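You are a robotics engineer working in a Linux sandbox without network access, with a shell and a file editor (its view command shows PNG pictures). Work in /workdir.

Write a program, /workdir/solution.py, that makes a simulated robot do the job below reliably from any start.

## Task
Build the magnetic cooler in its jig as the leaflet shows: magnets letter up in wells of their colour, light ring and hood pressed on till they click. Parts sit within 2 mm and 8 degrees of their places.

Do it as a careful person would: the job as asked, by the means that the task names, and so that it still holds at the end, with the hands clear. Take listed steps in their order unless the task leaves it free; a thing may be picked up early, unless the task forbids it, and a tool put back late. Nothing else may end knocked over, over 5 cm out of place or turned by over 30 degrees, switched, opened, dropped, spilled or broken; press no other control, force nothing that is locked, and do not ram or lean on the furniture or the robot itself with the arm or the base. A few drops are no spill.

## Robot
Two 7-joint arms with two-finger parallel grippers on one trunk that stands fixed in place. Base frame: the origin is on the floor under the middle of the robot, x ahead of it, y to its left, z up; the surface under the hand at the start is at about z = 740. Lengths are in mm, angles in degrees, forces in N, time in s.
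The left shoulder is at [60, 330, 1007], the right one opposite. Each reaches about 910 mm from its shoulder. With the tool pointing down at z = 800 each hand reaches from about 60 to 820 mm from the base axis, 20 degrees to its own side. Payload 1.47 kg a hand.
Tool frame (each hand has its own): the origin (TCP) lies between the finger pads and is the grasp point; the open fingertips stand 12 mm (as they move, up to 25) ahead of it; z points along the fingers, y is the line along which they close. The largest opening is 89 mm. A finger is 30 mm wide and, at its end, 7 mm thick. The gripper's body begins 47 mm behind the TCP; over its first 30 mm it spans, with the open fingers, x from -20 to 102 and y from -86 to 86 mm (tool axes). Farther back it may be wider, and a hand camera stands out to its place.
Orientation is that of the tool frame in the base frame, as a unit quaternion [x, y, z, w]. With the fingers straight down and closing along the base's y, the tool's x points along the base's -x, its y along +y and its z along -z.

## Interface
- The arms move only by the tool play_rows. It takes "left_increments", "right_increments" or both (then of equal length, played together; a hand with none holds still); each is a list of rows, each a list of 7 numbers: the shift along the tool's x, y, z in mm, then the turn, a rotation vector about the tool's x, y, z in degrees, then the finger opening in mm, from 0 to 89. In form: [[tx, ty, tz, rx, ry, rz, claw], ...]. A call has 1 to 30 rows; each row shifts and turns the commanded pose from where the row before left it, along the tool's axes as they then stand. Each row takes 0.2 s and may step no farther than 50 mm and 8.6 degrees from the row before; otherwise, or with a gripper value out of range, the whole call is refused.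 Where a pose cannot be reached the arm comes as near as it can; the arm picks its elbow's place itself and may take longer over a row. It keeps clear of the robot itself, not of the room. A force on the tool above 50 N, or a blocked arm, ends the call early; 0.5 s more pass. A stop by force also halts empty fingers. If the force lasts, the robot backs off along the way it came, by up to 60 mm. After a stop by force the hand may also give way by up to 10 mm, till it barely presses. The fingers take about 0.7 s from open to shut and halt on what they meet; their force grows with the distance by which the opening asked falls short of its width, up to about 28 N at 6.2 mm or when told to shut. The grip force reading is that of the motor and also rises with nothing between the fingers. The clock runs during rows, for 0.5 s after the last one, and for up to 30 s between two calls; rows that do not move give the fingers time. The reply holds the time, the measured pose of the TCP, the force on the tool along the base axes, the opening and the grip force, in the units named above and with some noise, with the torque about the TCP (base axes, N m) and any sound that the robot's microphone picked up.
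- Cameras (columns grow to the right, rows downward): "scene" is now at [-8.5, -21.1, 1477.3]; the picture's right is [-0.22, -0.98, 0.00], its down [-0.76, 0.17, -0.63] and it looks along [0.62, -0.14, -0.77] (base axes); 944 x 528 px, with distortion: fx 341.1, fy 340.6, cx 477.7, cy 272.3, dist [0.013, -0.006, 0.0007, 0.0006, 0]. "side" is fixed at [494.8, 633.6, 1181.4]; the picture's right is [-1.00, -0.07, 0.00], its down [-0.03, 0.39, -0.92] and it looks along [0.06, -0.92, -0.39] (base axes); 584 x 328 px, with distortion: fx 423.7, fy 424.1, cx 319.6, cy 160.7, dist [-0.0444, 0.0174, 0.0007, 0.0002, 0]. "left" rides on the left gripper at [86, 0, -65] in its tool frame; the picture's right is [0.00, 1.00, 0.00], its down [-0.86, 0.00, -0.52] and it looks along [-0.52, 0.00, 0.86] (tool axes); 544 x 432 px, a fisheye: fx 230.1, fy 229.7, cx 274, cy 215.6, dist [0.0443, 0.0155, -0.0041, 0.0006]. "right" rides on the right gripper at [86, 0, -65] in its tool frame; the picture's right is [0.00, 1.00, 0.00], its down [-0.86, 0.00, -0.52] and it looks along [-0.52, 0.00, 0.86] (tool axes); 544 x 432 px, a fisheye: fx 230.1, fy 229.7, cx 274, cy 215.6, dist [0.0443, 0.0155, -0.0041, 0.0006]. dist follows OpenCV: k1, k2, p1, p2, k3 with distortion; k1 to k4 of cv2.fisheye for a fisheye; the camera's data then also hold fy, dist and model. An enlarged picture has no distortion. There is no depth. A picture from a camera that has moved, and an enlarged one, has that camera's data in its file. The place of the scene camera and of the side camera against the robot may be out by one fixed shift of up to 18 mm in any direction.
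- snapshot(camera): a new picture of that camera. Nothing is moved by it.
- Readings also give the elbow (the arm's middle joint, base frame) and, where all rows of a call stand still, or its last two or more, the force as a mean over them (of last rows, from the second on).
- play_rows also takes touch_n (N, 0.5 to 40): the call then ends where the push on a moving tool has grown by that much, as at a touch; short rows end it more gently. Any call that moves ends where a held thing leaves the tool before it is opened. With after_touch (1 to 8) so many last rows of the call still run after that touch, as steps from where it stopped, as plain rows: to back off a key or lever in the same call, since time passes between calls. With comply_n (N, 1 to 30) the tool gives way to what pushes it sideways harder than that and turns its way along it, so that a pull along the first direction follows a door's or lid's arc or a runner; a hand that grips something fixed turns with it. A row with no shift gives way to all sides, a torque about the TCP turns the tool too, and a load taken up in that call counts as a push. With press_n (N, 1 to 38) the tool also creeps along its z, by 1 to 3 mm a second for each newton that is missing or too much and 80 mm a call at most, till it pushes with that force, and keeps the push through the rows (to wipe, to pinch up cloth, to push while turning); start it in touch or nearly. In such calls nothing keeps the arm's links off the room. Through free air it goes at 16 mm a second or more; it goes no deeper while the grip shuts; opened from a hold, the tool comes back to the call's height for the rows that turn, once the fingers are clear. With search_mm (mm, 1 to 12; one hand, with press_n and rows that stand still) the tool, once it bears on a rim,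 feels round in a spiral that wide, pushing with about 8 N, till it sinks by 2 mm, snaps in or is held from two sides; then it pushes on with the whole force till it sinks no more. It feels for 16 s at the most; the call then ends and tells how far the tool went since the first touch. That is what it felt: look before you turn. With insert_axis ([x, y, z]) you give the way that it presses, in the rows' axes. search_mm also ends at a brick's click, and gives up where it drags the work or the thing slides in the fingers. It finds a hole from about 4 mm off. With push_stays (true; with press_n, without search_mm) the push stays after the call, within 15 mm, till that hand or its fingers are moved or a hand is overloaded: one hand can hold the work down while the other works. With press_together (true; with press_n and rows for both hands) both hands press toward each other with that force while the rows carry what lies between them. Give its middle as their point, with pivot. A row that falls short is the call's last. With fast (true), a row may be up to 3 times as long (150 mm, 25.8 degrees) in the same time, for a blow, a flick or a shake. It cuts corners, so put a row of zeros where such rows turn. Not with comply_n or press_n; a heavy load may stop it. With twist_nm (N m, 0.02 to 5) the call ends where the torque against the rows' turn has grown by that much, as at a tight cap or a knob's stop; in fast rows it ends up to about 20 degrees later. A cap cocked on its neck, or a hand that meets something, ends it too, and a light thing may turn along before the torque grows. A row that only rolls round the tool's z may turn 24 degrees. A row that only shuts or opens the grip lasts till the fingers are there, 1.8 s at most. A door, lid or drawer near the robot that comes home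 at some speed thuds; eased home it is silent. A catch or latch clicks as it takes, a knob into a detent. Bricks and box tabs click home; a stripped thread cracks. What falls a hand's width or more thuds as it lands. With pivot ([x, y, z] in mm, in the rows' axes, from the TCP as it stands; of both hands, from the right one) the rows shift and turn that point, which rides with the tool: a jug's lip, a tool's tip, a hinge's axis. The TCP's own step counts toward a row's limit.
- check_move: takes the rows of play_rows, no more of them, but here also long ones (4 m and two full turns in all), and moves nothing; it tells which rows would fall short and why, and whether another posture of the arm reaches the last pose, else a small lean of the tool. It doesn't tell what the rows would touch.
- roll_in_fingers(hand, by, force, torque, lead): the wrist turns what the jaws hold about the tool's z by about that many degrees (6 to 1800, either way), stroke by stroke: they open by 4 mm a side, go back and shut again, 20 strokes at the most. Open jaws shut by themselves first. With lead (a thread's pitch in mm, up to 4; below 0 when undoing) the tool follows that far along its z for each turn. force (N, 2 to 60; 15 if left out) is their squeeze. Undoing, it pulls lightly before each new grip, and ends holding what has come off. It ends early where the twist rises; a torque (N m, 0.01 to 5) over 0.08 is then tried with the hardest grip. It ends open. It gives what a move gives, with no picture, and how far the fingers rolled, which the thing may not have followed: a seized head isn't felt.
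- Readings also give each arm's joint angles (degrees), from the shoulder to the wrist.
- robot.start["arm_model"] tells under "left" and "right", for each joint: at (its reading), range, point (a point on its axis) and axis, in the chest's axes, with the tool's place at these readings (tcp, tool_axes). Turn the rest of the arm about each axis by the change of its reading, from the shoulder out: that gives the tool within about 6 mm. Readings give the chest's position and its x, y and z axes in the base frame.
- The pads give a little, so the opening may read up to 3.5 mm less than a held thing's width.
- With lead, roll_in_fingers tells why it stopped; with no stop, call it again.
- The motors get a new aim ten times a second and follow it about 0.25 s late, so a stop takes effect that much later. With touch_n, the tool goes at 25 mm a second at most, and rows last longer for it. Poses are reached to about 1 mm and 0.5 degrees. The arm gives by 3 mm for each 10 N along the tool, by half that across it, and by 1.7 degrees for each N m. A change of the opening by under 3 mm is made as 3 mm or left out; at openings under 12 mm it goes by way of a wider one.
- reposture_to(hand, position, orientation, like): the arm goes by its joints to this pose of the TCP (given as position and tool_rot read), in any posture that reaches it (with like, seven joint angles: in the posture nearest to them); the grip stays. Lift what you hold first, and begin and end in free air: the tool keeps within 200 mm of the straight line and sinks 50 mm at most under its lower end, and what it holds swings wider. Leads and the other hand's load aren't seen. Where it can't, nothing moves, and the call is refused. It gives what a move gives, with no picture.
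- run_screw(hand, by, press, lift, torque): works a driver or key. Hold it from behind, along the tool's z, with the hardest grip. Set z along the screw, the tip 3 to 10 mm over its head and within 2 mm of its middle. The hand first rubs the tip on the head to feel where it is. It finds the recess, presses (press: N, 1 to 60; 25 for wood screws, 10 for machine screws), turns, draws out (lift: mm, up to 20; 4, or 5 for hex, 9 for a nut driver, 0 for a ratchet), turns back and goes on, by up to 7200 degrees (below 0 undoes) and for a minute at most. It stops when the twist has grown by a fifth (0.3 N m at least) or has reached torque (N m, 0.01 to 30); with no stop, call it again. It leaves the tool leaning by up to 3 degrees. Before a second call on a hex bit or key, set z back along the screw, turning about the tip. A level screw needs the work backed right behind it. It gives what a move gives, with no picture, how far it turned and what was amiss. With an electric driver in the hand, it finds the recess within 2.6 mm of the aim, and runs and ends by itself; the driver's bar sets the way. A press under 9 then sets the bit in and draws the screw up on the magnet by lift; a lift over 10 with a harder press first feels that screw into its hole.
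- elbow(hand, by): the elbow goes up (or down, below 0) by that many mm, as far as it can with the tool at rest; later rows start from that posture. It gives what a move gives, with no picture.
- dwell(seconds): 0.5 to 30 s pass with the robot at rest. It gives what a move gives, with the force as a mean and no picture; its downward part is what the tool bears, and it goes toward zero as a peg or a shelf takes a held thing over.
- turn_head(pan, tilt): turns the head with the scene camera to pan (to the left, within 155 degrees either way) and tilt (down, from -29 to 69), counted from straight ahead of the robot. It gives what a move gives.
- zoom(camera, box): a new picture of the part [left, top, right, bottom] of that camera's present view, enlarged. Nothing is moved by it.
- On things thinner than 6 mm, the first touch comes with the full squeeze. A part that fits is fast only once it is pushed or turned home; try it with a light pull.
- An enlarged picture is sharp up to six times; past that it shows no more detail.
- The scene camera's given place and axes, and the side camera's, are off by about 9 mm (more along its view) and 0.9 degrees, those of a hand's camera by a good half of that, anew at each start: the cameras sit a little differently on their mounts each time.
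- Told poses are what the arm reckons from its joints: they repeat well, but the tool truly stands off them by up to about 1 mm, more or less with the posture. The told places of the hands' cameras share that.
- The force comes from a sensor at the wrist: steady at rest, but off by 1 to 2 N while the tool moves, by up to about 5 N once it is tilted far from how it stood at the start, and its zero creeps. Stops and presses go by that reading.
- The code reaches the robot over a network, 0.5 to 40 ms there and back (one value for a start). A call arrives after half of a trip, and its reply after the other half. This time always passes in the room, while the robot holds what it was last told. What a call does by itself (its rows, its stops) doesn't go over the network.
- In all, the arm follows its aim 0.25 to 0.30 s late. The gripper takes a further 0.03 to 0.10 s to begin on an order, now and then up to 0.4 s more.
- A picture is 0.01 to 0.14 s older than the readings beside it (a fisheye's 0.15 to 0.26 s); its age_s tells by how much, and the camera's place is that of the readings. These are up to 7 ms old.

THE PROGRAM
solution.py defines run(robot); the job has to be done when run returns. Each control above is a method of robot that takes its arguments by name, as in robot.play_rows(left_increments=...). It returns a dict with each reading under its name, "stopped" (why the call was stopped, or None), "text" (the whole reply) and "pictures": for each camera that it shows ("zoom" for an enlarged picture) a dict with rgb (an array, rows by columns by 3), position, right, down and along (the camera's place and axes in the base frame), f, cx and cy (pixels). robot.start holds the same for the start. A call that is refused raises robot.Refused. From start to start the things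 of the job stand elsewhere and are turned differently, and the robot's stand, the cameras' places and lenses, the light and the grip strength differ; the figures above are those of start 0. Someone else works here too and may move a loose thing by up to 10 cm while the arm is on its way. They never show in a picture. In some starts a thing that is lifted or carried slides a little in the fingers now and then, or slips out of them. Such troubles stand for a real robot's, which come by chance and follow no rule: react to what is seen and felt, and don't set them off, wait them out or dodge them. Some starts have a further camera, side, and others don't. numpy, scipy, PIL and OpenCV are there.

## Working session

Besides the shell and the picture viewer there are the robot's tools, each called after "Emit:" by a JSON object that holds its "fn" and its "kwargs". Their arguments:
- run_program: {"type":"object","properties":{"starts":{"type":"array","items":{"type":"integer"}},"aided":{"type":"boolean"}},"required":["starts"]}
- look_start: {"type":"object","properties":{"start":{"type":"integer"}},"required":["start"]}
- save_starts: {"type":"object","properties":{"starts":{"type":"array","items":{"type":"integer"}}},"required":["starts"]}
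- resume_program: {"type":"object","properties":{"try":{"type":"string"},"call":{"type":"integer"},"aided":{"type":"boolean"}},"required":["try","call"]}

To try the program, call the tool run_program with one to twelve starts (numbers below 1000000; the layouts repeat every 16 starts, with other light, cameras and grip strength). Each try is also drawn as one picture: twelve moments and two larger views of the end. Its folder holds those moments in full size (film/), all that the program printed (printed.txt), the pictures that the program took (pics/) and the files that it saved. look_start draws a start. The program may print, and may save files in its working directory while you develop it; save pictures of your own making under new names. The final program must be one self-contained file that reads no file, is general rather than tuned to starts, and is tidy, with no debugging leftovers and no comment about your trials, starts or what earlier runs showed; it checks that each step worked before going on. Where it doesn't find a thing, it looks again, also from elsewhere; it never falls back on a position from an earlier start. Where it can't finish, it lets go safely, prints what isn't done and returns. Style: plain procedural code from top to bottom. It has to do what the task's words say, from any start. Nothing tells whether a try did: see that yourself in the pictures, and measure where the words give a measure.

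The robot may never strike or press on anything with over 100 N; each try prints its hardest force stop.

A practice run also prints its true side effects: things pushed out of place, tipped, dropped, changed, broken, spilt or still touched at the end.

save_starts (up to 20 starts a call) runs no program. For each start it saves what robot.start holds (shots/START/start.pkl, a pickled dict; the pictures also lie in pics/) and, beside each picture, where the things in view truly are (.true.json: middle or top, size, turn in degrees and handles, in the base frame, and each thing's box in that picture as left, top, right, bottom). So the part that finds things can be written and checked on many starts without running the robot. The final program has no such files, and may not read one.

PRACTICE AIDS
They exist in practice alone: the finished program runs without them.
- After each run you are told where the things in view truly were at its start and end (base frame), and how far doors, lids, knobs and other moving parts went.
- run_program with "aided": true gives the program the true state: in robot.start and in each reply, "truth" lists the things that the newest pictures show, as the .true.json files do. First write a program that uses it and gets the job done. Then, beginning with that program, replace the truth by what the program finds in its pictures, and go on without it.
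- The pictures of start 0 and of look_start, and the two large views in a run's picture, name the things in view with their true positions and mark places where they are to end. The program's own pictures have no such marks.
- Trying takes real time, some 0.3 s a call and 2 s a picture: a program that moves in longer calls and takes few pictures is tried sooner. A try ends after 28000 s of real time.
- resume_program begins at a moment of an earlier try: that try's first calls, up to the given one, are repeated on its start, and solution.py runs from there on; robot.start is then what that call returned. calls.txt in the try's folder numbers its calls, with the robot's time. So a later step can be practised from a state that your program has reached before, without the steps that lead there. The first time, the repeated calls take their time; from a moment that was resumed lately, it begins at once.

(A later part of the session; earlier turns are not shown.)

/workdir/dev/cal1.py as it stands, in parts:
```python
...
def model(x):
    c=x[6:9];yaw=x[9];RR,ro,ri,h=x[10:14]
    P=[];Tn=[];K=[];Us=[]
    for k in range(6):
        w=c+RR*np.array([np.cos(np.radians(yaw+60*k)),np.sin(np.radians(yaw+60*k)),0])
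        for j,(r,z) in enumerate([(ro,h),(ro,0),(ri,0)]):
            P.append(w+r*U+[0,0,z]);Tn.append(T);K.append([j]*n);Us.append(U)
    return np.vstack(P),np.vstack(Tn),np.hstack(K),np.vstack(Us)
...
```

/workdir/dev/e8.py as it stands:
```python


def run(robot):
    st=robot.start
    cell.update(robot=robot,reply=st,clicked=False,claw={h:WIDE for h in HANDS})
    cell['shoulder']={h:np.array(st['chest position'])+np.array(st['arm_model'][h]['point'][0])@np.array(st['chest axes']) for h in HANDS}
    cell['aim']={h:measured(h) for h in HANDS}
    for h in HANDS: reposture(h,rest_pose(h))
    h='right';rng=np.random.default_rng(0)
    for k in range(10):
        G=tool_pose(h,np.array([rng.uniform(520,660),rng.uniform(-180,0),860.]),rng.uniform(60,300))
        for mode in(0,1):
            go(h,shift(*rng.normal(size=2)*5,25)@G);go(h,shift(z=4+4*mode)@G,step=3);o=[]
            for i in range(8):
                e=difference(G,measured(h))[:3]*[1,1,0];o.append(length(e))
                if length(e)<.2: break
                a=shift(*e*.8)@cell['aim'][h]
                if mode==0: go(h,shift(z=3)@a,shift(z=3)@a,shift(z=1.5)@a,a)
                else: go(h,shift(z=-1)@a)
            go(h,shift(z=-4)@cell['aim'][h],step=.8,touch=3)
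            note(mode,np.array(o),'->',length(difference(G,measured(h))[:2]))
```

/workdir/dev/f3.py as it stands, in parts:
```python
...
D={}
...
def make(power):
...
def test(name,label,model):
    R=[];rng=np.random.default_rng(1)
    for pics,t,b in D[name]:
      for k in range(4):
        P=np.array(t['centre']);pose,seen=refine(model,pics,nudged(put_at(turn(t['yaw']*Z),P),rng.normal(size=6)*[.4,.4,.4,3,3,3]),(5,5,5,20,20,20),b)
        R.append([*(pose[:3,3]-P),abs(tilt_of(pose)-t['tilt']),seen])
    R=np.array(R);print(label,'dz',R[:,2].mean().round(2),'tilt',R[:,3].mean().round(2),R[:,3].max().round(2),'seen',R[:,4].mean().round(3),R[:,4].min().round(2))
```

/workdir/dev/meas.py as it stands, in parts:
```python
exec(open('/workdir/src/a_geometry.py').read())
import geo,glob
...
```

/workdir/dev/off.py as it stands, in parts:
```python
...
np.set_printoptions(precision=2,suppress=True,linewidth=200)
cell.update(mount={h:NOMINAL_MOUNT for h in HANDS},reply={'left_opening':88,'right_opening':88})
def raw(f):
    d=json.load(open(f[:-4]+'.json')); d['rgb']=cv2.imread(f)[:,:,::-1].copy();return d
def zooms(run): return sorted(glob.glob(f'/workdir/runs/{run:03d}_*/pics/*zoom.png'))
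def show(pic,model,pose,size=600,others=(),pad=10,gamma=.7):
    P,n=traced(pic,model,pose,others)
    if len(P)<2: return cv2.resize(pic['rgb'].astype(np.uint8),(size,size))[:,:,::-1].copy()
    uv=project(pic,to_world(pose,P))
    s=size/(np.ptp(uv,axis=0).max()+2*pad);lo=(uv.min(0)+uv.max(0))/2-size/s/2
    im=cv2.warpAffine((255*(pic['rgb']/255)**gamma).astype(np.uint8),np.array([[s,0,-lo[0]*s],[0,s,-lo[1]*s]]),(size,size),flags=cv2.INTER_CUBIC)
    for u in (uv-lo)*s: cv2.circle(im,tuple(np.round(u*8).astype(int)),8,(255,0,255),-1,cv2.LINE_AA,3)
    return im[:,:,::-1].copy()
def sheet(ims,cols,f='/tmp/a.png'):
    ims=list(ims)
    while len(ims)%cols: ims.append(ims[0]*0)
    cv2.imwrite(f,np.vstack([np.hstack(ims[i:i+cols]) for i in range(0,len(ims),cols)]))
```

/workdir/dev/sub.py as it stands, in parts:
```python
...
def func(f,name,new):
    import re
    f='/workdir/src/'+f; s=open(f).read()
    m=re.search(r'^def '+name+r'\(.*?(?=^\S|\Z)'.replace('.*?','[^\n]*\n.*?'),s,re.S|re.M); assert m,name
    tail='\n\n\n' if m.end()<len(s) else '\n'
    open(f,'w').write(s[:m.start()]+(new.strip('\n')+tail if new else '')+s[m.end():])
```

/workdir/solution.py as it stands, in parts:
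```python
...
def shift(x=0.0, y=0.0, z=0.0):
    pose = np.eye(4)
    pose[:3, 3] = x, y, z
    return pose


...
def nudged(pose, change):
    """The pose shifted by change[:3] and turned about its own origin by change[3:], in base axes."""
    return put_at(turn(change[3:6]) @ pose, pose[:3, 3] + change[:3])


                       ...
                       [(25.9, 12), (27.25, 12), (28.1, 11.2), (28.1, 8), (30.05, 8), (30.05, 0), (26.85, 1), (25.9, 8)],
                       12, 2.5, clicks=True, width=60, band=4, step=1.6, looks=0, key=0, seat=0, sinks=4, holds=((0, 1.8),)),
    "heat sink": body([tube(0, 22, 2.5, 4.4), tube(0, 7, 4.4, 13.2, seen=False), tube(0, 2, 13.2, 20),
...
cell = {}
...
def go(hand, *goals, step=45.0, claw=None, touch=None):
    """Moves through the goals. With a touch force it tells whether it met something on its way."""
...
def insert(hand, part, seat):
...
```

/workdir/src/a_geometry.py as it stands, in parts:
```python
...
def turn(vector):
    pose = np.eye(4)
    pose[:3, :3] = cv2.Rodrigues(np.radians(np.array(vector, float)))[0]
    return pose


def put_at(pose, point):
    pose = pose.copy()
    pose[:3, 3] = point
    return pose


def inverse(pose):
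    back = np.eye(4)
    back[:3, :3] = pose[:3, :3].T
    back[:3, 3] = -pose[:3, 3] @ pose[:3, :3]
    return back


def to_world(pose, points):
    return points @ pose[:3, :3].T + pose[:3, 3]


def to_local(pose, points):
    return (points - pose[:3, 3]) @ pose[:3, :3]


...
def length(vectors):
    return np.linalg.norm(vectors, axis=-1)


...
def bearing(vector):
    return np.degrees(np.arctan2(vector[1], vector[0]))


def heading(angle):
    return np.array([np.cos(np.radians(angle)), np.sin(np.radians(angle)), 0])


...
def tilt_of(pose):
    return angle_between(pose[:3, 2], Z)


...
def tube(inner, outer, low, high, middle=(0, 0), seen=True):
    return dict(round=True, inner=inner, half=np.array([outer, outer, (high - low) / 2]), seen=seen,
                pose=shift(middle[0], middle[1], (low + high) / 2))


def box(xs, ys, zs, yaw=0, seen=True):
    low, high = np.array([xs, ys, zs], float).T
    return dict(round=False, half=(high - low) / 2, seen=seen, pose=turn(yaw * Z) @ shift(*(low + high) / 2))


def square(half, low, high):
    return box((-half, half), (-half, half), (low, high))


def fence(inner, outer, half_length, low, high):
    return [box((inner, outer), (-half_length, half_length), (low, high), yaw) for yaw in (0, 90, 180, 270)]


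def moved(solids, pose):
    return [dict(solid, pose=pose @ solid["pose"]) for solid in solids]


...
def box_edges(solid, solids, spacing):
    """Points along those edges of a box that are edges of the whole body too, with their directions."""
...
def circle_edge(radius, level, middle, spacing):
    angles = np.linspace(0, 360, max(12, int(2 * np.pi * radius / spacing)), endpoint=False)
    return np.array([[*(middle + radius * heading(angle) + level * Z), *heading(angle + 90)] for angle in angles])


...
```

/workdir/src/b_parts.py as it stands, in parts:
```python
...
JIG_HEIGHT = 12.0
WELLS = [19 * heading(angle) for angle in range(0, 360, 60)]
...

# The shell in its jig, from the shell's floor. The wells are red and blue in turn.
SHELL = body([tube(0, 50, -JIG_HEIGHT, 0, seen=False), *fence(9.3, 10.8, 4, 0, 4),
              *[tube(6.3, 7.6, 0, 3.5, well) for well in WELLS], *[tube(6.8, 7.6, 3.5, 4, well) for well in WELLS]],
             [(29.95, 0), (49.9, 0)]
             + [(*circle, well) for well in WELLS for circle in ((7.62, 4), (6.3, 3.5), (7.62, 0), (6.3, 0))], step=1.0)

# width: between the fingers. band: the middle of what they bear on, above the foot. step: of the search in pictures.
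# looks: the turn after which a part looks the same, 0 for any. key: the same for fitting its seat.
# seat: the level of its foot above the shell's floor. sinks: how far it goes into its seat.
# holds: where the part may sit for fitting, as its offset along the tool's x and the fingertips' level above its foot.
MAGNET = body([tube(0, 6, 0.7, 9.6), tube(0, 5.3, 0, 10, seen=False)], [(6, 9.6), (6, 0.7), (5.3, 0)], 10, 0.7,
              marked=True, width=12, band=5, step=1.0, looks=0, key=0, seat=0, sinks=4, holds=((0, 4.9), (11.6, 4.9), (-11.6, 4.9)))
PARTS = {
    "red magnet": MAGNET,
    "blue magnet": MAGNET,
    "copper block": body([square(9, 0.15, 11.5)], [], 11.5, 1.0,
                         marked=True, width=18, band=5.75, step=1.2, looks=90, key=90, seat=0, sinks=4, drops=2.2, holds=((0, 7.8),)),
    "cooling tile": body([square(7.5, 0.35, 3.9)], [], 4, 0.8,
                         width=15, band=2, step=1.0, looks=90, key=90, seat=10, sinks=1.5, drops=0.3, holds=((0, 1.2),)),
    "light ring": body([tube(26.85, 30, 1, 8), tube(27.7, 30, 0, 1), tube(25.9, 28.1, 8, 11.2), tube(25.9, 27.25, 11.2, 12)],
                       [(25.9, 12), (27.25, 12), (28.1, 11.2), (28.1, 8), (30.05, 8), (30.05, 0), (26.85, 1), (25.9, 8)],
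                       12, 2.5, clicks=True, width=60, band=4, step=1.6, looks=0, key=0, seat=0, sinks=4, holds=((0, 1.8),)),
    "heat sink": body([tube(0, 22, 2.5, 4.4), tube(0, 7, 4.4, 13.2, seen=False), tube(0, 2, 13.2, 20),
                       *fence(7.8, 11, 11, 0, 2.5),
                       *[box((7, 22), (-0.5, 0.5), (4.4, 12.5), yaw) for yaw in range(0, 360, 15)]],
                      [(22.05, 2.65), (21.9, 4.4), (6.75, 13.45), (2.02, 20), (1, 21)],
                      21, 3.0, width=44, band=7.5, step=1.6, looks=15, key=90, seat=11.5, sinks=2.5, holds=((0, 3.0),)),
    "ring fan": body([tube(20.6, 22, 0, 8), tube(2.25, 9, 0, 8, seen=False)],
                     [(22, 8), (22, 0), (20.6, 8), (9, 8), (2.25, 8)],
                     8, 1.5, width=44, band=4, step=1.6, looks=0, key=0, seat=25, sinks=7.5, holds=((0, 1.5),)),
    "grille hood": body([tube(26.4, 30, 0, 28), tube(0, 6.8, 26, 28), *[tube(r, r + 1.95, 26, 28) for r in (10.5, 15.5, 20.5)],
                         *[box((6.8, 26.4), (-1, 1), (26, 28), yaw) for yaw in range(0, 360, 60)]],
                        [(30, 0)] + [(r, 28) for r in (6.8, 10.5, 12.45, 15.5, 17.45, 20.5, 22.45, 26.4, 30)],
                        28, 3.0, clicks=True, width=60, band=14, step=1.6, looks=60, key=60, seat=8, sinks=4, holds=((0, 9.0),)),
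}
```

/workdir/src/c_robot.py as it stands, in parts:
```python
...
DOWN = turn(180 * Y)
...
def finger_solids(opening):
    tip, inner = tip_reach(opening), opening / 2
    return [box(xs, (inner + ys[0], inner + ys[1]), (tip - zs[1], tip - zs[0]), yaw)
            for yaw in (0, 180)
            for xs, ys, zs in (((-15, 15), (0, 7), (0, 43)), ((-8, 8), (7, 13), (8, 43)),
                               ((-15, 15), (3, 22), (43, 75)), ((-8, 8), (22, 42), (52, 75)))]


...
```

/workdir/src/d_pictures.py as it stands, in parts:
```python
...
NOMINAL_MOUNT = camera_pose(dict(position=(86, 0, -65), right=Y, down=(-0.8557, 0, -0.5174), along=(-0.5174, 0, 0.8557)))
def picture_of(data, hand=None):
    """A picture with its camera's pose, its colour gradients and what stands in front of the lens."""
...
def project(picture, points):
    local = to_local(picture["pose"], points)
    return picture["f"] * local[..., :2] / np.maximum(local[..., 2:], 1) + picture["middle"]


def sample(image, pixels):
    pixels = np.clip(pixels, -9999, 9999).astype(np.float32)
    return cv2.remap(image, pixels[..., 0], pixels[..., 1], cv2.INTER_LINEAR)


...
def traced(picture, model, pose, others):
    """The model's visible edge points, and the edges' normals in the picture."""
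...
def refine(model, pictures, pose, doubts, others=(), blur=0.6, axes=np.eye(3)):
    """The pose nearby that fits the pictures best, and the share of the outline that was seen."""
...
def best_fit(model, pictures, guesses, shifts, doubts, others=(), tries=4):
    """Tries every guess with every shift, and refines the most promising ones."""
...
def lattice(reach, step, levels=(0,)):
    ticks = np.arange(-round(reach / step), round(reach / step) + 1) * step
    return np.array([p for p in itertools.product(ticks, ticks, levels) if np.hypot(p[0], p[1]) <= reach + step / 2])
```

```bash
cd /workdir; python - <<'E'
import sys;sys.path.insert(0,'dev');from sub import *
sub('dev/e8.py',"go(h,shift(*rng.normal(size=2)*5,25)@G);go(h,shift(z=4+4*mode)@G,step=3);o=[]","go(h,shift(*rng.normal(size=2)*5,25)@G);a=shift(z=4)@G;cyc(a,mode);o=[]")
sub('dev/e8.py',"""                a=shift(*e*.8)@cell['aim'][h]
                if mode==0: go(h,shift(z=3)@a,shift(z=3)@a,shift(z=1.5)@a,a)
                else: go(h,shift(z=-1)@a)
""","""                a=shift(*e*.8)@a;cyc(a,mode)
""")
sub('dev/e8.py',"    for k in range(10):","""    def cyc(a,mode):
        l=nudged(a,np.array([3,3,6,0,0,0]) if mode==0 else np.array([1.5,1.5,4,.5,.5,.5]))
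        go(h,l,l,shift(z=4)@a,shift(z=2)@a,a);cell['aim'][h]=a
    for k in range(10):""")
sub('dev/e8.py',"range(8)","range(6)")
sub('dev/e8.py',"step=.8","step=1.6")
E
cat src/*.py dev/aids.py dev/e8.py > solution.py
```

```text
(no output)
```

Emit:
{"fn": "run_program", "kwargs": {"starts": [2], "aided": true}}

```text
start 2: the program ran to its end; ended at 228 s after 130 calls; force stops 0; side effects: none; picture: runs/016_start2/film.png
truly, at the start (base frame, mm): disc magnet middle [546.0, 44.0, 757.0], turned 60.0 degrees; disc magnet middle [585.0, 215.0, 757.0], turned 63.0 degrees; disc magnet middle [385.0, -103.0, 757.0], turned 51.0 degrees; disc magnet middle [470.0, 169.0, 758.0], turned 92.0 degrees; disc magnet middle [367.0, -51.0, 757.0], turned -178.0 degrees; disc magnet middle [475.0, 267.0, 757.0], turned -163.0 degrees; copper block middle [551.0, 137.0, 758.0], turned -106.0 degrees; cooling tile middle [555.0, 100.0, 762.0], turned -90.0 degrees; heat sink middle [447.0, -300.0, 762.0], turned 178.0 degrees; ring fan middle [486.0, -169.0, 756.0], turned 48.0 degrees; light ring middle [357.0, -199.0, 758.0], turned -127.0 degrees; grille hood middle [548.0, -316.0, 766.0], turned 70.0 degrees; cooler shell middle [525.0, -30.0, 764.0], turned -90.0 degrees; cooler pallet middle [485.0, -30.0, 752.0], turned -90.0 degrees; green-sealed box middle [598.0, 435.0, 807.0], turned -90.0 degrees; red-sealed box middle [656.0, 433.0, 807.0], turned -90.0 degrees
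truly, at the end (base frame, mm): disc magnet middle [546.0, 44.0, 757.0], turned 60.0 degrees; disc magnet middle [585.0, 215.0, 757.0], turned 63.0 degrees; disc magnet middle [385.0, -103.0, 757.0], turned 51.0 degrees; disc magnet middle [470.0, 169.0, 758.0], turned 92.0 degrees; disc magnet middle [367.0, -51.0, 757.0], turned -178.0 degrees; disc magnet middle [475.0, 267.0, 757.0], turned -163.0 degrees; copper block middle [551.0, 137.0, 758.0], turned -106.0 degrees; cooling tile middle [555.0, 100.0, 762.0], turned -90.0 degrees; heat sink middle [447.0, -300.0, 762.0], turned 178.0 degrees; ring fan middle [486.0, -169.0, 756.0], turned 48.0 degrees; light ring middle [357.0, -199.0, 758.0], turned -127.0 degrees; grille hood middle [548.0, -316.0, 766.0], turned 70.0 degrees; cooler shell middle [525.0, -30.0, 764.0], turned -90.0 degrees; cooler pallet middle [485.0, -30.0, 752.0], turned -90.0 degrees; cooler leaflet middle [788.0, 9.0, 873.0], turned -95.0 degrees; green-sealed box middle [598.0, 435.0, 807.0], turned -90.0 degrees
```

```bash
cd /workdir; cut -c8- runs/016_start2/log.txt | sort -s -k1,1
```

```text
0 [0.41 0.49 0.2  0.19] -> 0.41
0 [0.2] -> 0.18
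0 [0.24 0.81 0.72 0.39 0.54 0.67] -> 0.52
0 [0.44 0.4  0.37 0.2  0.13] -> 0.1
0 [0.53 0.55 0.36 0.25 0.14] -> 0.31
0 [0.24 0.28 0.3  0.15] -> 0.39
0 [0.2  0.3  0.39 0.56 0.56 0.24] -> 0.24
0 [0.7  0.58 0.53 0.89 0.41 0.42] -> 0.6
0 [0.66 0.08] -> 0.45
0 [0.25 0.26 0.37 0.34 0.28 0.58] -> 0.15
1 [0.1] -> 0.24
1 [0.39 0.16] -> 0.09
1 [0.55 0.53 0.48 0.17] -> 0.31
1 [0.54 0.44 0.37 0.01] -> 0.22
1 [0.25 0.33 0.42 0.3  0.2 ] -> 0.22
1 [0.37 0.55 0.44 0.3  0.28 0.49] -> 0.67
1 [0.44 0.96 0.44 0.1 ] -> 0.02
1 [0.48 0.46 0.1 ] -> 0.39
1 [0.08] -> 0.3
1 [0.23 0.28 0.24 0.47 0.27 0.57] -> 0.58
```

View /tmp/a.png

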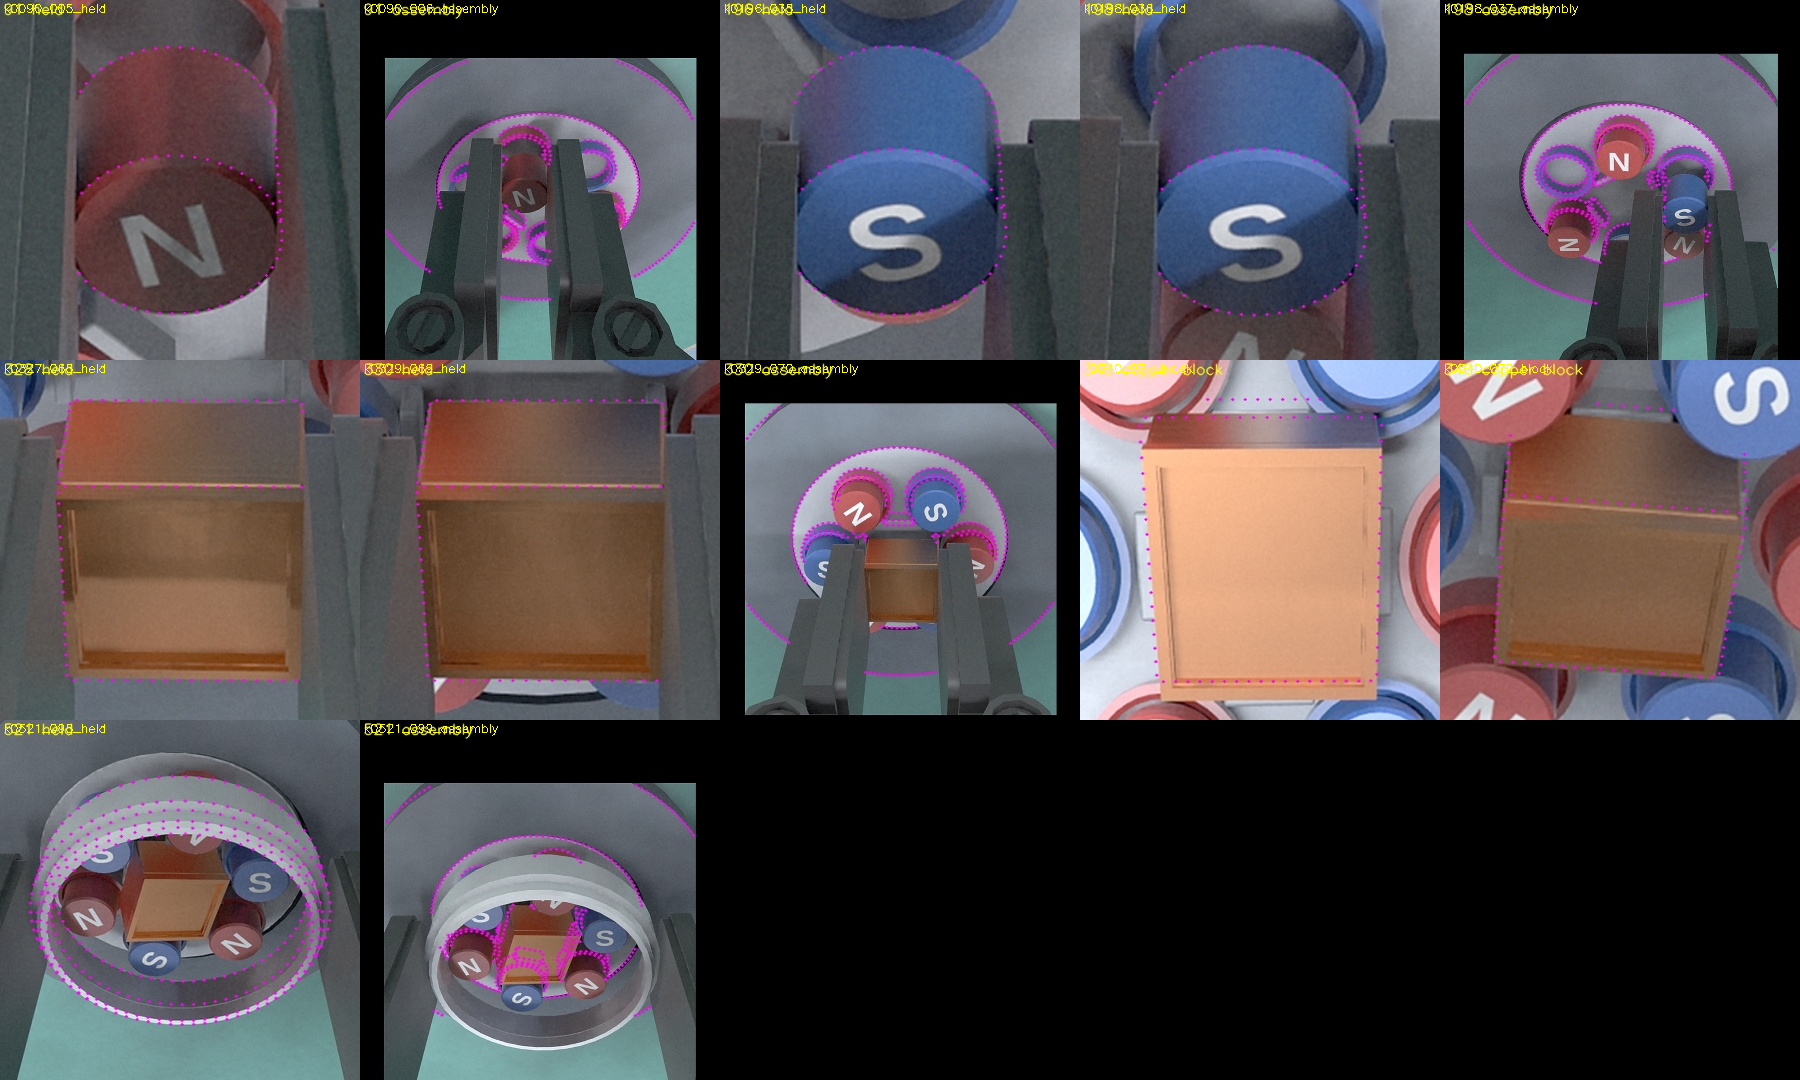

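```bash
cd /workdir; python - <<'E'
import sys;sys.path.insert(0,'dev');from sub import *
func('a_geometry.py','body','''
def square_edge(half, level, spacing):
    steps = np.linspace(-half, half, int(2 * half / spacing) + 2)[1:-1]
    return np.array([[*(half * heading(angle) + step * heading(angle + 90) + level * Z), *heading(angle + 90)]
                     for angle in range(0, 360, 90) for step in steps])


def body(solids, height, spacing, circles=(), squares=(), **facts):
    """A model made of solids, with further edges as circles (radius, level[, middle]) and squares (half width, level).

    Its origin lies at half its height.
    """
    edges = [box_edges(solid, solids, spacing) for solid in solids if solid["seen"] and not solid["round"]]
    edges += [circle_edge(radius, level, sum(middle), spacing) for radius, level, *middle in circles]
    edges = np.concatenate(edges + [square_edge(half, level, spacing) for half, level in squares])
    return dict(solids=moved(solids, shift(z=-height / 2)), points=edges[:, :3] - height / 2 * Z, tangents=edges[:, 3:],
                height=height, spacing=spacing, **facts)
''')
s=open('src/b_parts.py').read();s=s[:s.index('# The shell in its jig')]+'''# The shell in its jig, from the shell's floor. The wells are red and blue in turn.
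SHELL = body([tube(0, 50, -JIG_HEIGHT, 0, seen=False), *fence(9.3, 10.8, 4, 0, 4),
              *[tube(6.3, 7.6, 0, 3.5, well) for well in WELLS], *[tube(6.8, 7.6, 3.5, 4, well) for well in WELLS]], 0, 1.5,
             circles=[(29.95, 0)] + [(*circle, well) for well in WELLS for circle in ((7.62, 4), (6.3, 3.5), (7.62, 0), (6.3, 0))],
             step=1.0)

# step: of the search in pictures.  looks: the turn after which a part looks the same, 0 for any turn.
# width: between the fingers.  band: the middle of what they bear on, above the foot.
# holds: how it may be held for fitting, as its offset along the tool's x and the fingertips' level above its foot.
# seat: the level of its foot above the shell's floor.  sinks: how far it goes into its seat.
# drops: how much of that is left when the fingers meet its neighbours.  marked: only marks tell its top from its foot.
MAGNET = body([tube(0, 6, 0.7, 9.6), tube(0, 5.3, 0, 10, seen=False)], 10, 0.7, circles=[(6, 9.6), (6, 0.7), (5.3, 0)],
              step=1.0, looks=0, width=12, band=5, holds=[(0, 4.9), (12.3, 4.9), (-12.3, 4.9)], seat=0, sinks=4, marked=True)
PARTS = {
    "red magnet": MAGNET,
    "blue magnet": MAGNET,
    "copper block": body(
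        [square(9, 0.15, 9.95), *[dict(wall, seen=False) for wall in fence(8.3, 9, 9, 9.95, 11.5)]], 11.5, 1.0,
        squares=[(9, 9.9), (9, 11.5), (8.3, 11.5), (7.8, 10)],
        step=1.2, looks=90, width=18, band=5.75, holds=[(0, 7.6)], seat=0, sinks=4, drops=2.4, marked=True),
    "cooling tile": body(
        [square(7.5, 0.35, 3.9)], 4, 0.8,
        step=1.0, looks=90, width=15, band=2, holds=[(0, 1.2)], seat=10, sinks=1.5, drops=0.3),
    "light ring": body(
        [tube(26.85, 30, 1, 8), tube(27.7, 30, 0, 1), tube(25.9, 28.1, 8, 11.2), tube(25.9, 27.25, 11.2, 12)], 12, 2.5,
        circles=[(25.9, 12), (27.25, 12), (28.1, 11.2), (28.1, 8), (30.05, 8), (30.05, 0), (26.85, 1), (25.9, 8)],
        step=1.6, looks=0, width=60, band=4, holds=[(0, 2.2)], seat=0, sinks=4, clicks=True),
    "heat sink": body(
        [tube(0, 22, 2.5, 4.4), tube(0, 7, 4.4, 13.2, seen=False), tube(0, 2, 13.2, 20), *fence(7.8, 11, 11, 0, 2.5),
         *[box((7, 22), (-0.5, 0.5), (4.4, 12.5), yaw) for yaw in range(0, 360, 15)]], 21, 3.0,
        circles=[(22.05, 2.65), (21.9, 4.4), (6.75, 13.45), (2.02, 20), (1, 21)],
        step=1.6, looks=15, width=44, band=7.5, holds=[(0, 3.0)], seat=11.5, sinks=2.5, keyed=90),
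    "ring fan": body(
        [tube(20.6, 22, 0, 8), tube(2.25, 9, 0, 8, seen=False)], 8, 1.5,
        circles=[(22, 8), (22, 0), (20.6, 8), (9, 8), (2.25, 8)],
        step=1.6, looks=0, width=44, band=4, holds=[(0, 1.5)], seat=25, sinks=7.5),
    "grille hood": body(
        [tube(26.4, 30, 0, 28), tube(0, 6.8, 26, 28), *[tube(r, r + 1.95, 26, 28) for r in (10.5, 15.5, 20.5)],
         *[box((6.8, 26.4), (-1, 1), (26, 28), yaw) for yaw in range(0, 360, 60)]], 28, 3.0,
        circles=[(30, 0)] + [(r, 28) for r in (6.8, 10.5, 12.45, 15.5, 17.45, 20.5, 22.45, 26.4, 30)],
        step=1.6, looks=60, width=60, band=14, holds=[(0, 9.0)], seat=8, sinks=4, clicks=True),
}
''';open('src/b_parts.py','w').write(s)
E
cd dev; grep -n zoom ../runs/012_start2/calls.txt | awk '$2>309 && $2<341' | tr '\n' ' '; ls ../runs/012_start2/pics | head -3;  ls ../runs/012_start2/pics | wc -l; grep -c zoom ../runs/012_start2/calls.txt
cat > f5.py <<'E'
from f3 import *
cell['mount']={'left':NOMINAL_MOUNT@nudged(np.eye(4),np.array([3.37,-0.75,-5.34,-0.55,-0.13,0.43]))}
T=[float(l.split()[1]) for l in open('../runs/012_start2/calls.txt') if 'zoom' in l];F=zooms(12)
sel=[f for t,f in zip(T,F) if 310<t<341]
m=PARTS['copper block'];ims=[]
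test('copper block','new',m)
def P(f,o=88): cell['reply']['left_opening']=o;return picture_of(raw(f),'left')
for fs,o,g in((sel[:2],88,put_at(turn(-106*Z),[551,137,757.8])),(sel[4:5],18,None),(sel[6:8],88,put_at(turn(15*X),[526,-30,772]))):
    pics=[P(f,o) for f in fs]
    if g is None: G=[pics[0]['tool']@shift(z=25.1+7.8-5.75)@DOWN@turn(a*Y) for a in(-6,0,6)]
    else: G=[put_at(turn(t*heading(a))@turn(bearing(g[:3,0])*Z),g[:3,3]) for t,a in[(0,0)]+[(t,a) for t in(8,16) for a in range(0,360,45)]]
    pose,seen=best_fit(m,pics,G,lattice(3,.75,np.arange(-3,3.1,.75)),(5,5,5,20,20,20),tries=6)
    print(seen,pose[:3,3],tilt_of(pose),(inverse(pics[0]['tool'])@pose)[:3,3])
    ims+=[show(p,m,pose,500) for p in pics]
sheet(ims,3)
E
python f5.py
```

```text
274:274 309.7 s zoom 276:276 310.4 s zoom 278:278 312.6 s zoom 280:280 314.1 s zoom 283:283 315.9 s zoom 291:291 328.1 s zoom 293:293 330.0 s zoom 294:294 330.4 s zoom 302:302 338.9 s zoom 304:304 340.4 s zoom 000_left.json
000_left.png
000_right.json
310
114
new dz -0.84 tilt 0.21 0.23 seen 0.565 0.55
0.7129929958802244 [550.24 137.4  758.17] 7.092287438877567 [ 143.9  -110.85   70.68]
0.6234260045512376 [523.33 -30.81 786.81] 3.562145961011556 [-1.25  0.26 27.77]
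0.5202940212047854 [524.6  -30.9  777.81] 2.9495042160903604 [-0.5   0.31 27.36]
```

```bash
cd /workdir/dev; sed -i 's/310<t<341/311<t<341/' f5.py; cat >> f5.py <<'E'
for pics,t,b in D['copper block']:
    pose,seen=best_fit(m,pics,[put_at(turn(t['yaw']*Z),t['centre'])],lattice(3,.75,np.arange(-3,3.1,.75)),(5,5,5,20,20,20),tries=6);print(seen,pose[:3,3],tilt_of(pose))
ims.append(show(pics[1],m,pose,500));sheet(ims,3)
E
python f5.py
```

```text
new dz -0.84 tilt 0.21 0.23 seen 0.565 0.55
0.55578951792423 [550.46 136.75 757.68] 2.125871875782574 [85.53 -0.74 70.02]
0.6065025353750559 [525.08 -30.97 778.95] 5.59580050027769 [ 0.06  0.39 26.36]
0.510648290158438 [526.25 -30.13 771.92] 14.397741170234953 [85.61 -1.36 70.98]
0.5818127131177835 [550.79 137.33 756.93] 0.2237523875301184
0.5478665623050996 [603.63 158.46 758.42] 6.232399858780299
```

View /tmp/a.png

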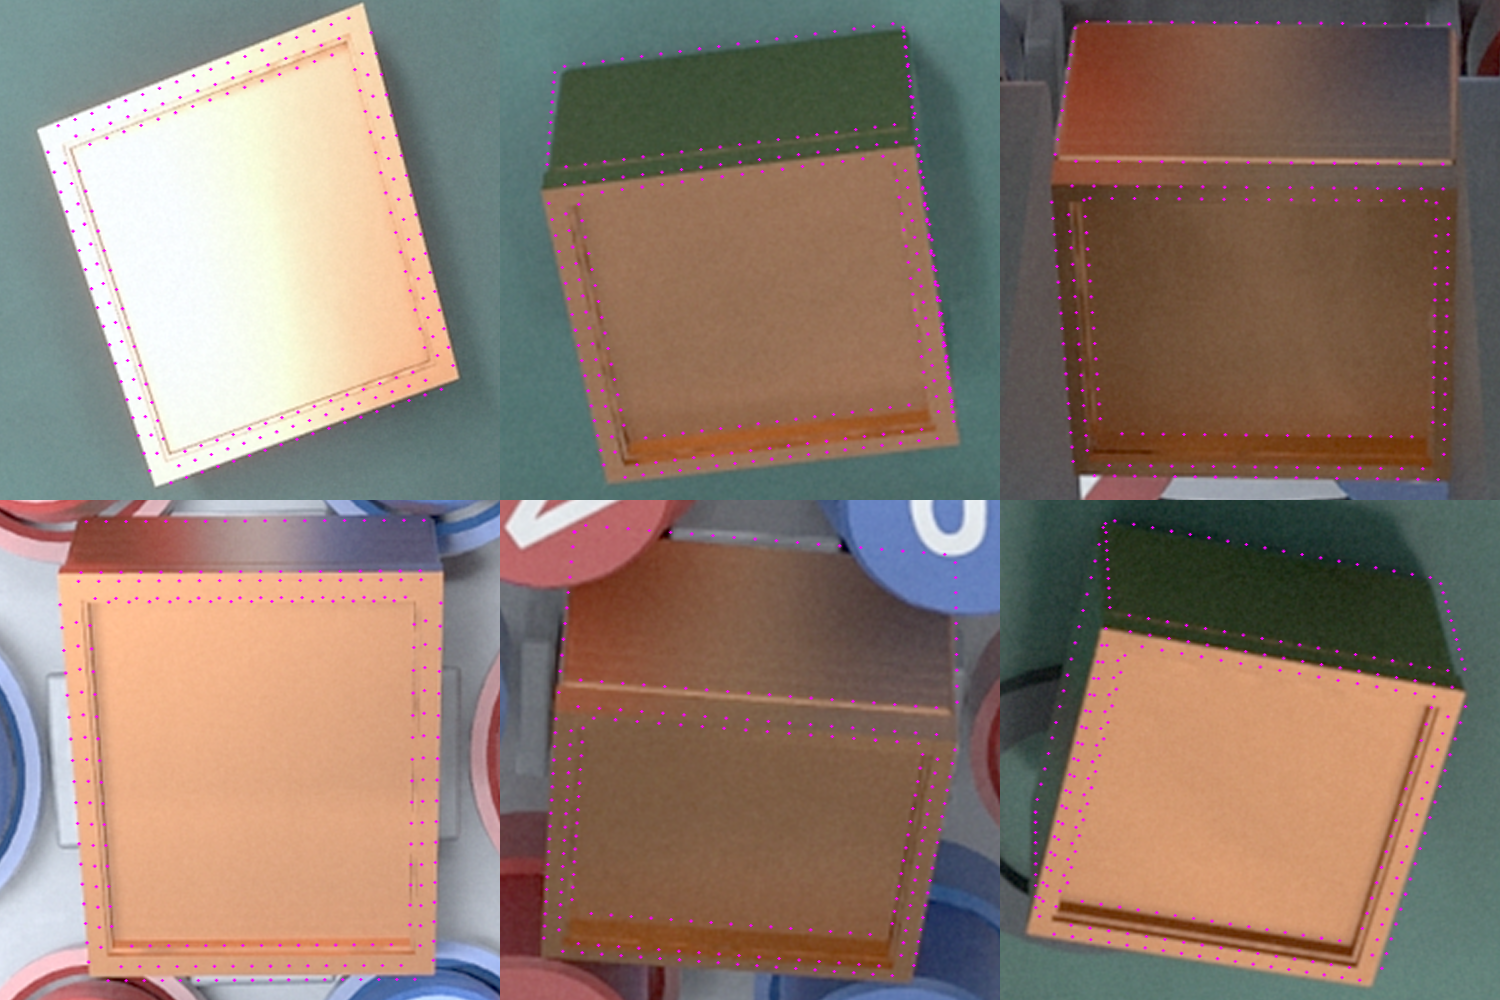

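```bash
cd /workdir/dev; cat > f6.py <<'E'
from f3 import *
from scipy.signal import find_peaks
top=body([dict(square(9,0,11.5),seen=False)],11.5,.5,squares=[(9,11.5)])
def prof(p,pose,a,path,ts):
    P=np.array([[r*heading(a)+s*heading(a+90)+(z-5.75)*Z for s in np.linspace(-5,5,30)] for r,z in path])
    v=sample(p['rgb'],project(p,to_world(pose,P))).mean(1);g=length(cv2.GaussianBlur(np.gradient(v,axis=0),(1,5),1))
    k,_=find_peaks(g,height=.8);return ' '.join(f"{ts[i]:.2f}({g[i]*np.sign(v[i+1].sum()-v[i-1].sum()):.0f})" for i in k)
off.edges_across=make(2)
for pics,t,b in D['copper block']:
    g,_=refine(body([square(9,.15,11.5)],11.5,1.),pics,put_at(turn(t['yaw']*Z),t['centre']),(5,5,5,20,20,20))
    if not t['tilt']: g=put_at(turn(t['yaw']*Z),[*g[:2,3],757.75])
    for i,p in enumerate(pics):
        pose,seen=refine(top,[p],g,(2,2,.01,.01,.01,1));print('view',i,pose[:3,3],seen)
        eye=to_local(pose,p['pose'][:3,3])
        for a in(0,90,180,270):
            sl=eye@heading(a)/(eye[2]-5.75);ts=np.arange(6,10,.05)
            print('  side slope %.2f'%(sl-9/(eye[2]-5.75)),'top:',prof(p,pose,a,[(r,11.5) for r in ts],ts) if sl<.2 else '',end=' ')
            ts=np.arange(-2,13,.1)
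            print('face:',prof(p,pose,a,[(9,z) for z in ts],ts) if sl>.2 else '')
E
python f6.py
```

```text
view 0 [550.61 137.36 757.75] 0.8915148141639535
  side slope -0.05 top: 7.40(-3) 7.65(-12) 7.80(15) 8.05(9) 9.05(-61) face: 
  side slope -0.09 top: 7.45(-14) 7.70(18) 7.90(-3) 8.05(14) 9.05(-41) face: 
  side slope -0.09 top: 7.60(-20) 7.80(19) 7.95(-8) 8.10(10) 9.05(-55) face: 
  side slope -0.04 top: 6.60(1) 7.10(1) 7.65(-7) 7.80(8) 8.10(6) 8.80(2) 9.05(-69) face: 
view 1 [550.55 136.84 757.75] 0.9795661834443877
  side slope 0.57 top:  face: 0.40(-4) 9.60(6) 10.00(-6) 11.40(20)
  side slope -0.40 top: 7.15(-4) 7.55(4) 7.80(-4) 8.00(5) 9.00(-8) face: 
  side slope -0.72 top: 6.25(-1) 6.70(-10) 7.40(10) 7.70(-11) 8.00(15) 8.35(-1) 9.05(-8) face: 
  side slope 0.26 top:  face: 0.20(-3) 9.90(1) 11.50(11)
view 0 [602.63 158.96 758.32] 0.7633846477390958
  side slope 0.02 top: 7.65(-9) 7.80(10) 8.00(-3) 8.15(6) 9.10(-37) face: 
  side slope -0.16 top: 7.40(-10) 7.65(17) 7.85(-9) 8.00(14) 9.00(-31) face: 
  side slope -0.17 top: 7.35(-3) 7.70(5) 8.05(7) 8.35(1) 9.10(-26) face: 
  side slope 0.00 top: 7.55(-2) 7.95(3) 9.05(-42) 9.45(5) face: 
view 1 [603.26 158.6  758.32] 0.5899603529163101
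  side slope -0.17 top: 7.25(-21) 7.55(20) 7.75(-10) 7.95(19) 8.95(-24) face: 
  side slope 0.60 top:  face: 0.10(-1) 0.40(-1) 9.30(2) 10.30(-1) 11.30(19)
  side slope 0.01 top: 7.90(-1) 8.95(-31) face: 
  side slope -0.76 top: 7.05(-10) 7.70(4) 8.25(7) 8.80(8) 9.55(-8) face: 
```

```bash
cd /workdir/runs/012_start2; awk '($1>379&&$1<390)||($1>400&&$1<408)||($1>480&&$1<488)||($1>494&&$1<502)||($1>355&&$1<363)||($1>427&&$1<435)||($1>454&&$1<461)' log.txt | grep -E "pick|glide 0|closed" | cut -c1-150; cd ../../dev; cat > f7.py <<'E'
from off import *
cell['mount']={'left':NOMINAL_MOUNT@nudged(np.eye(4),np.array([3.37,-0.75,-5.34,-0.55,-0.13,0.43]))}
T=[float(l.split()[1]) for l in open('../runs/012_start2/calls.txt') if 'zoom' in l];F=zooms(12)
ims=[]
for t0,o in((330.4,17.9),(383,23),(288,12)):
    f=F[np.argmin(np.abs(np.array(T)-t0))];cell['reply']['left_opening']=o;p=picture_of(raw(f),'left');p['fingers']=[]
    m=body([s for i,s in enumerate(finger_solids(o)) if i%4<2],0,1.)
    im=cv2.resize((255*(p['rgb']/255)**.55).astype(np.uint8),None,fx=1.2,fy=1.2)
    P,_=traced(p,m,p['tool'],[])
    for u in project(p,to_world(p['tool'],P))*1.2: cv2.circle(im,tuple(u.astype(int)),1,(255,0,255),-1)
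    ims.append(cv2.resize(im,(650,650))[:,:,::-1])
sheet(ims,3)
E
python f7.py
```

```text
 355.8 pick left cooling tile 0.82 [-0.61  0.49  0.01  0.   -0.06 -0.07] [-0.    0.   23.08] (np.float64(25.11368360182314), array([ 0.04,  0.41, -0. 
 360.5    glide 0 [-0.11  0.26 -0.2   0.09 -0.16 -0.33] [ 0.3 -0.3 -0.1] False
 362.2   closed 14.7 16.6 [ 0.4 -0.2  0.2]
 382.7 pick left cooling tile 0.85 [-0.3  -0.51  0.01 -0.    0.02  0.05] [-9.    0.   24.08] (np.float64(224.32891568358485), array([ 0.29, -0.99,  0.
 387.4    glide 0 [ 0.28 -0.24  0.32  0.12 -0.24 -0.19] [ 0.2 -0.6 -0.3] False
 389.1   closed 10.2 0.1 [ 0.6 -1.   5.2]
 400.4 pick left cooling tile 0.89 [ 0.16  0.33  0.01  0.01 -0.06 -0.01] [ 0.   -0.   24.08] (np.float64(44.365564617626276), array([-0.08,  0.31,  0.
 405.1    glide 0 [-0.4  -0.23 -0.17 -0.25 -0.04  0.14] [ 0.1 -0.4  0. ] False
 407.0   closed 14.7 16.4 [ 0.  -0.3 -0.2]
 427.3 pick left cooling tile 0.89 [ 0.32  0.44 -0.02 -0.    0.07  0.19] [ 9.    0.   24.08] (np.float64(44.430015834533165), array([-0.05, -1.22,  0.
 431.9    glide 0 [-0.49  0.36 -0.54 -0.03 -0.1   0.48] [ 0.1 -0.1  0.3] False
 433.9   closed 14.7 16.6 [ 0.1 -0.3  0.4]
 458.6    glide 0 [ 0.52  0.05 -0.49 -0.39  0.    0.17] [0.2 0.  0.1] False
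 460.4   closed 14.7 17.3 [0.4 0.2 0. ]
 481.0 pick left cooling tile 0.79 [-0.48 -0.46  0.02  0.    0.01  0.12] [-9.    0.   24.08] (np.float64(224.68637225475698), array([ 0.25, -1.16,  0.
 485.7    glide 0 [ 0.45 -0.06  0.47  0.16  0.02  0.09] [ 0.1 -0.2  0.2] False
 487.4   closed 10.9 0.0 [ 0.4 -0.6  5.4]
 496.3 pick left cooling tile 0.89 [-0.18 -0.18  0.01  0.07  0.01 -0.06] [ 0.   -0.   24.08] (np.float64(135.038791931334), array([-0.59,  0.17,  0.  
 499.8    glide 0 [ 0.11 -0.73  1.02  0.05 -0.05 -0.2 ] [ 0.1 -0.4  0. ] False
 501.2   closed 11.2 0.0 [-0.3 -1.8  2.1]
```

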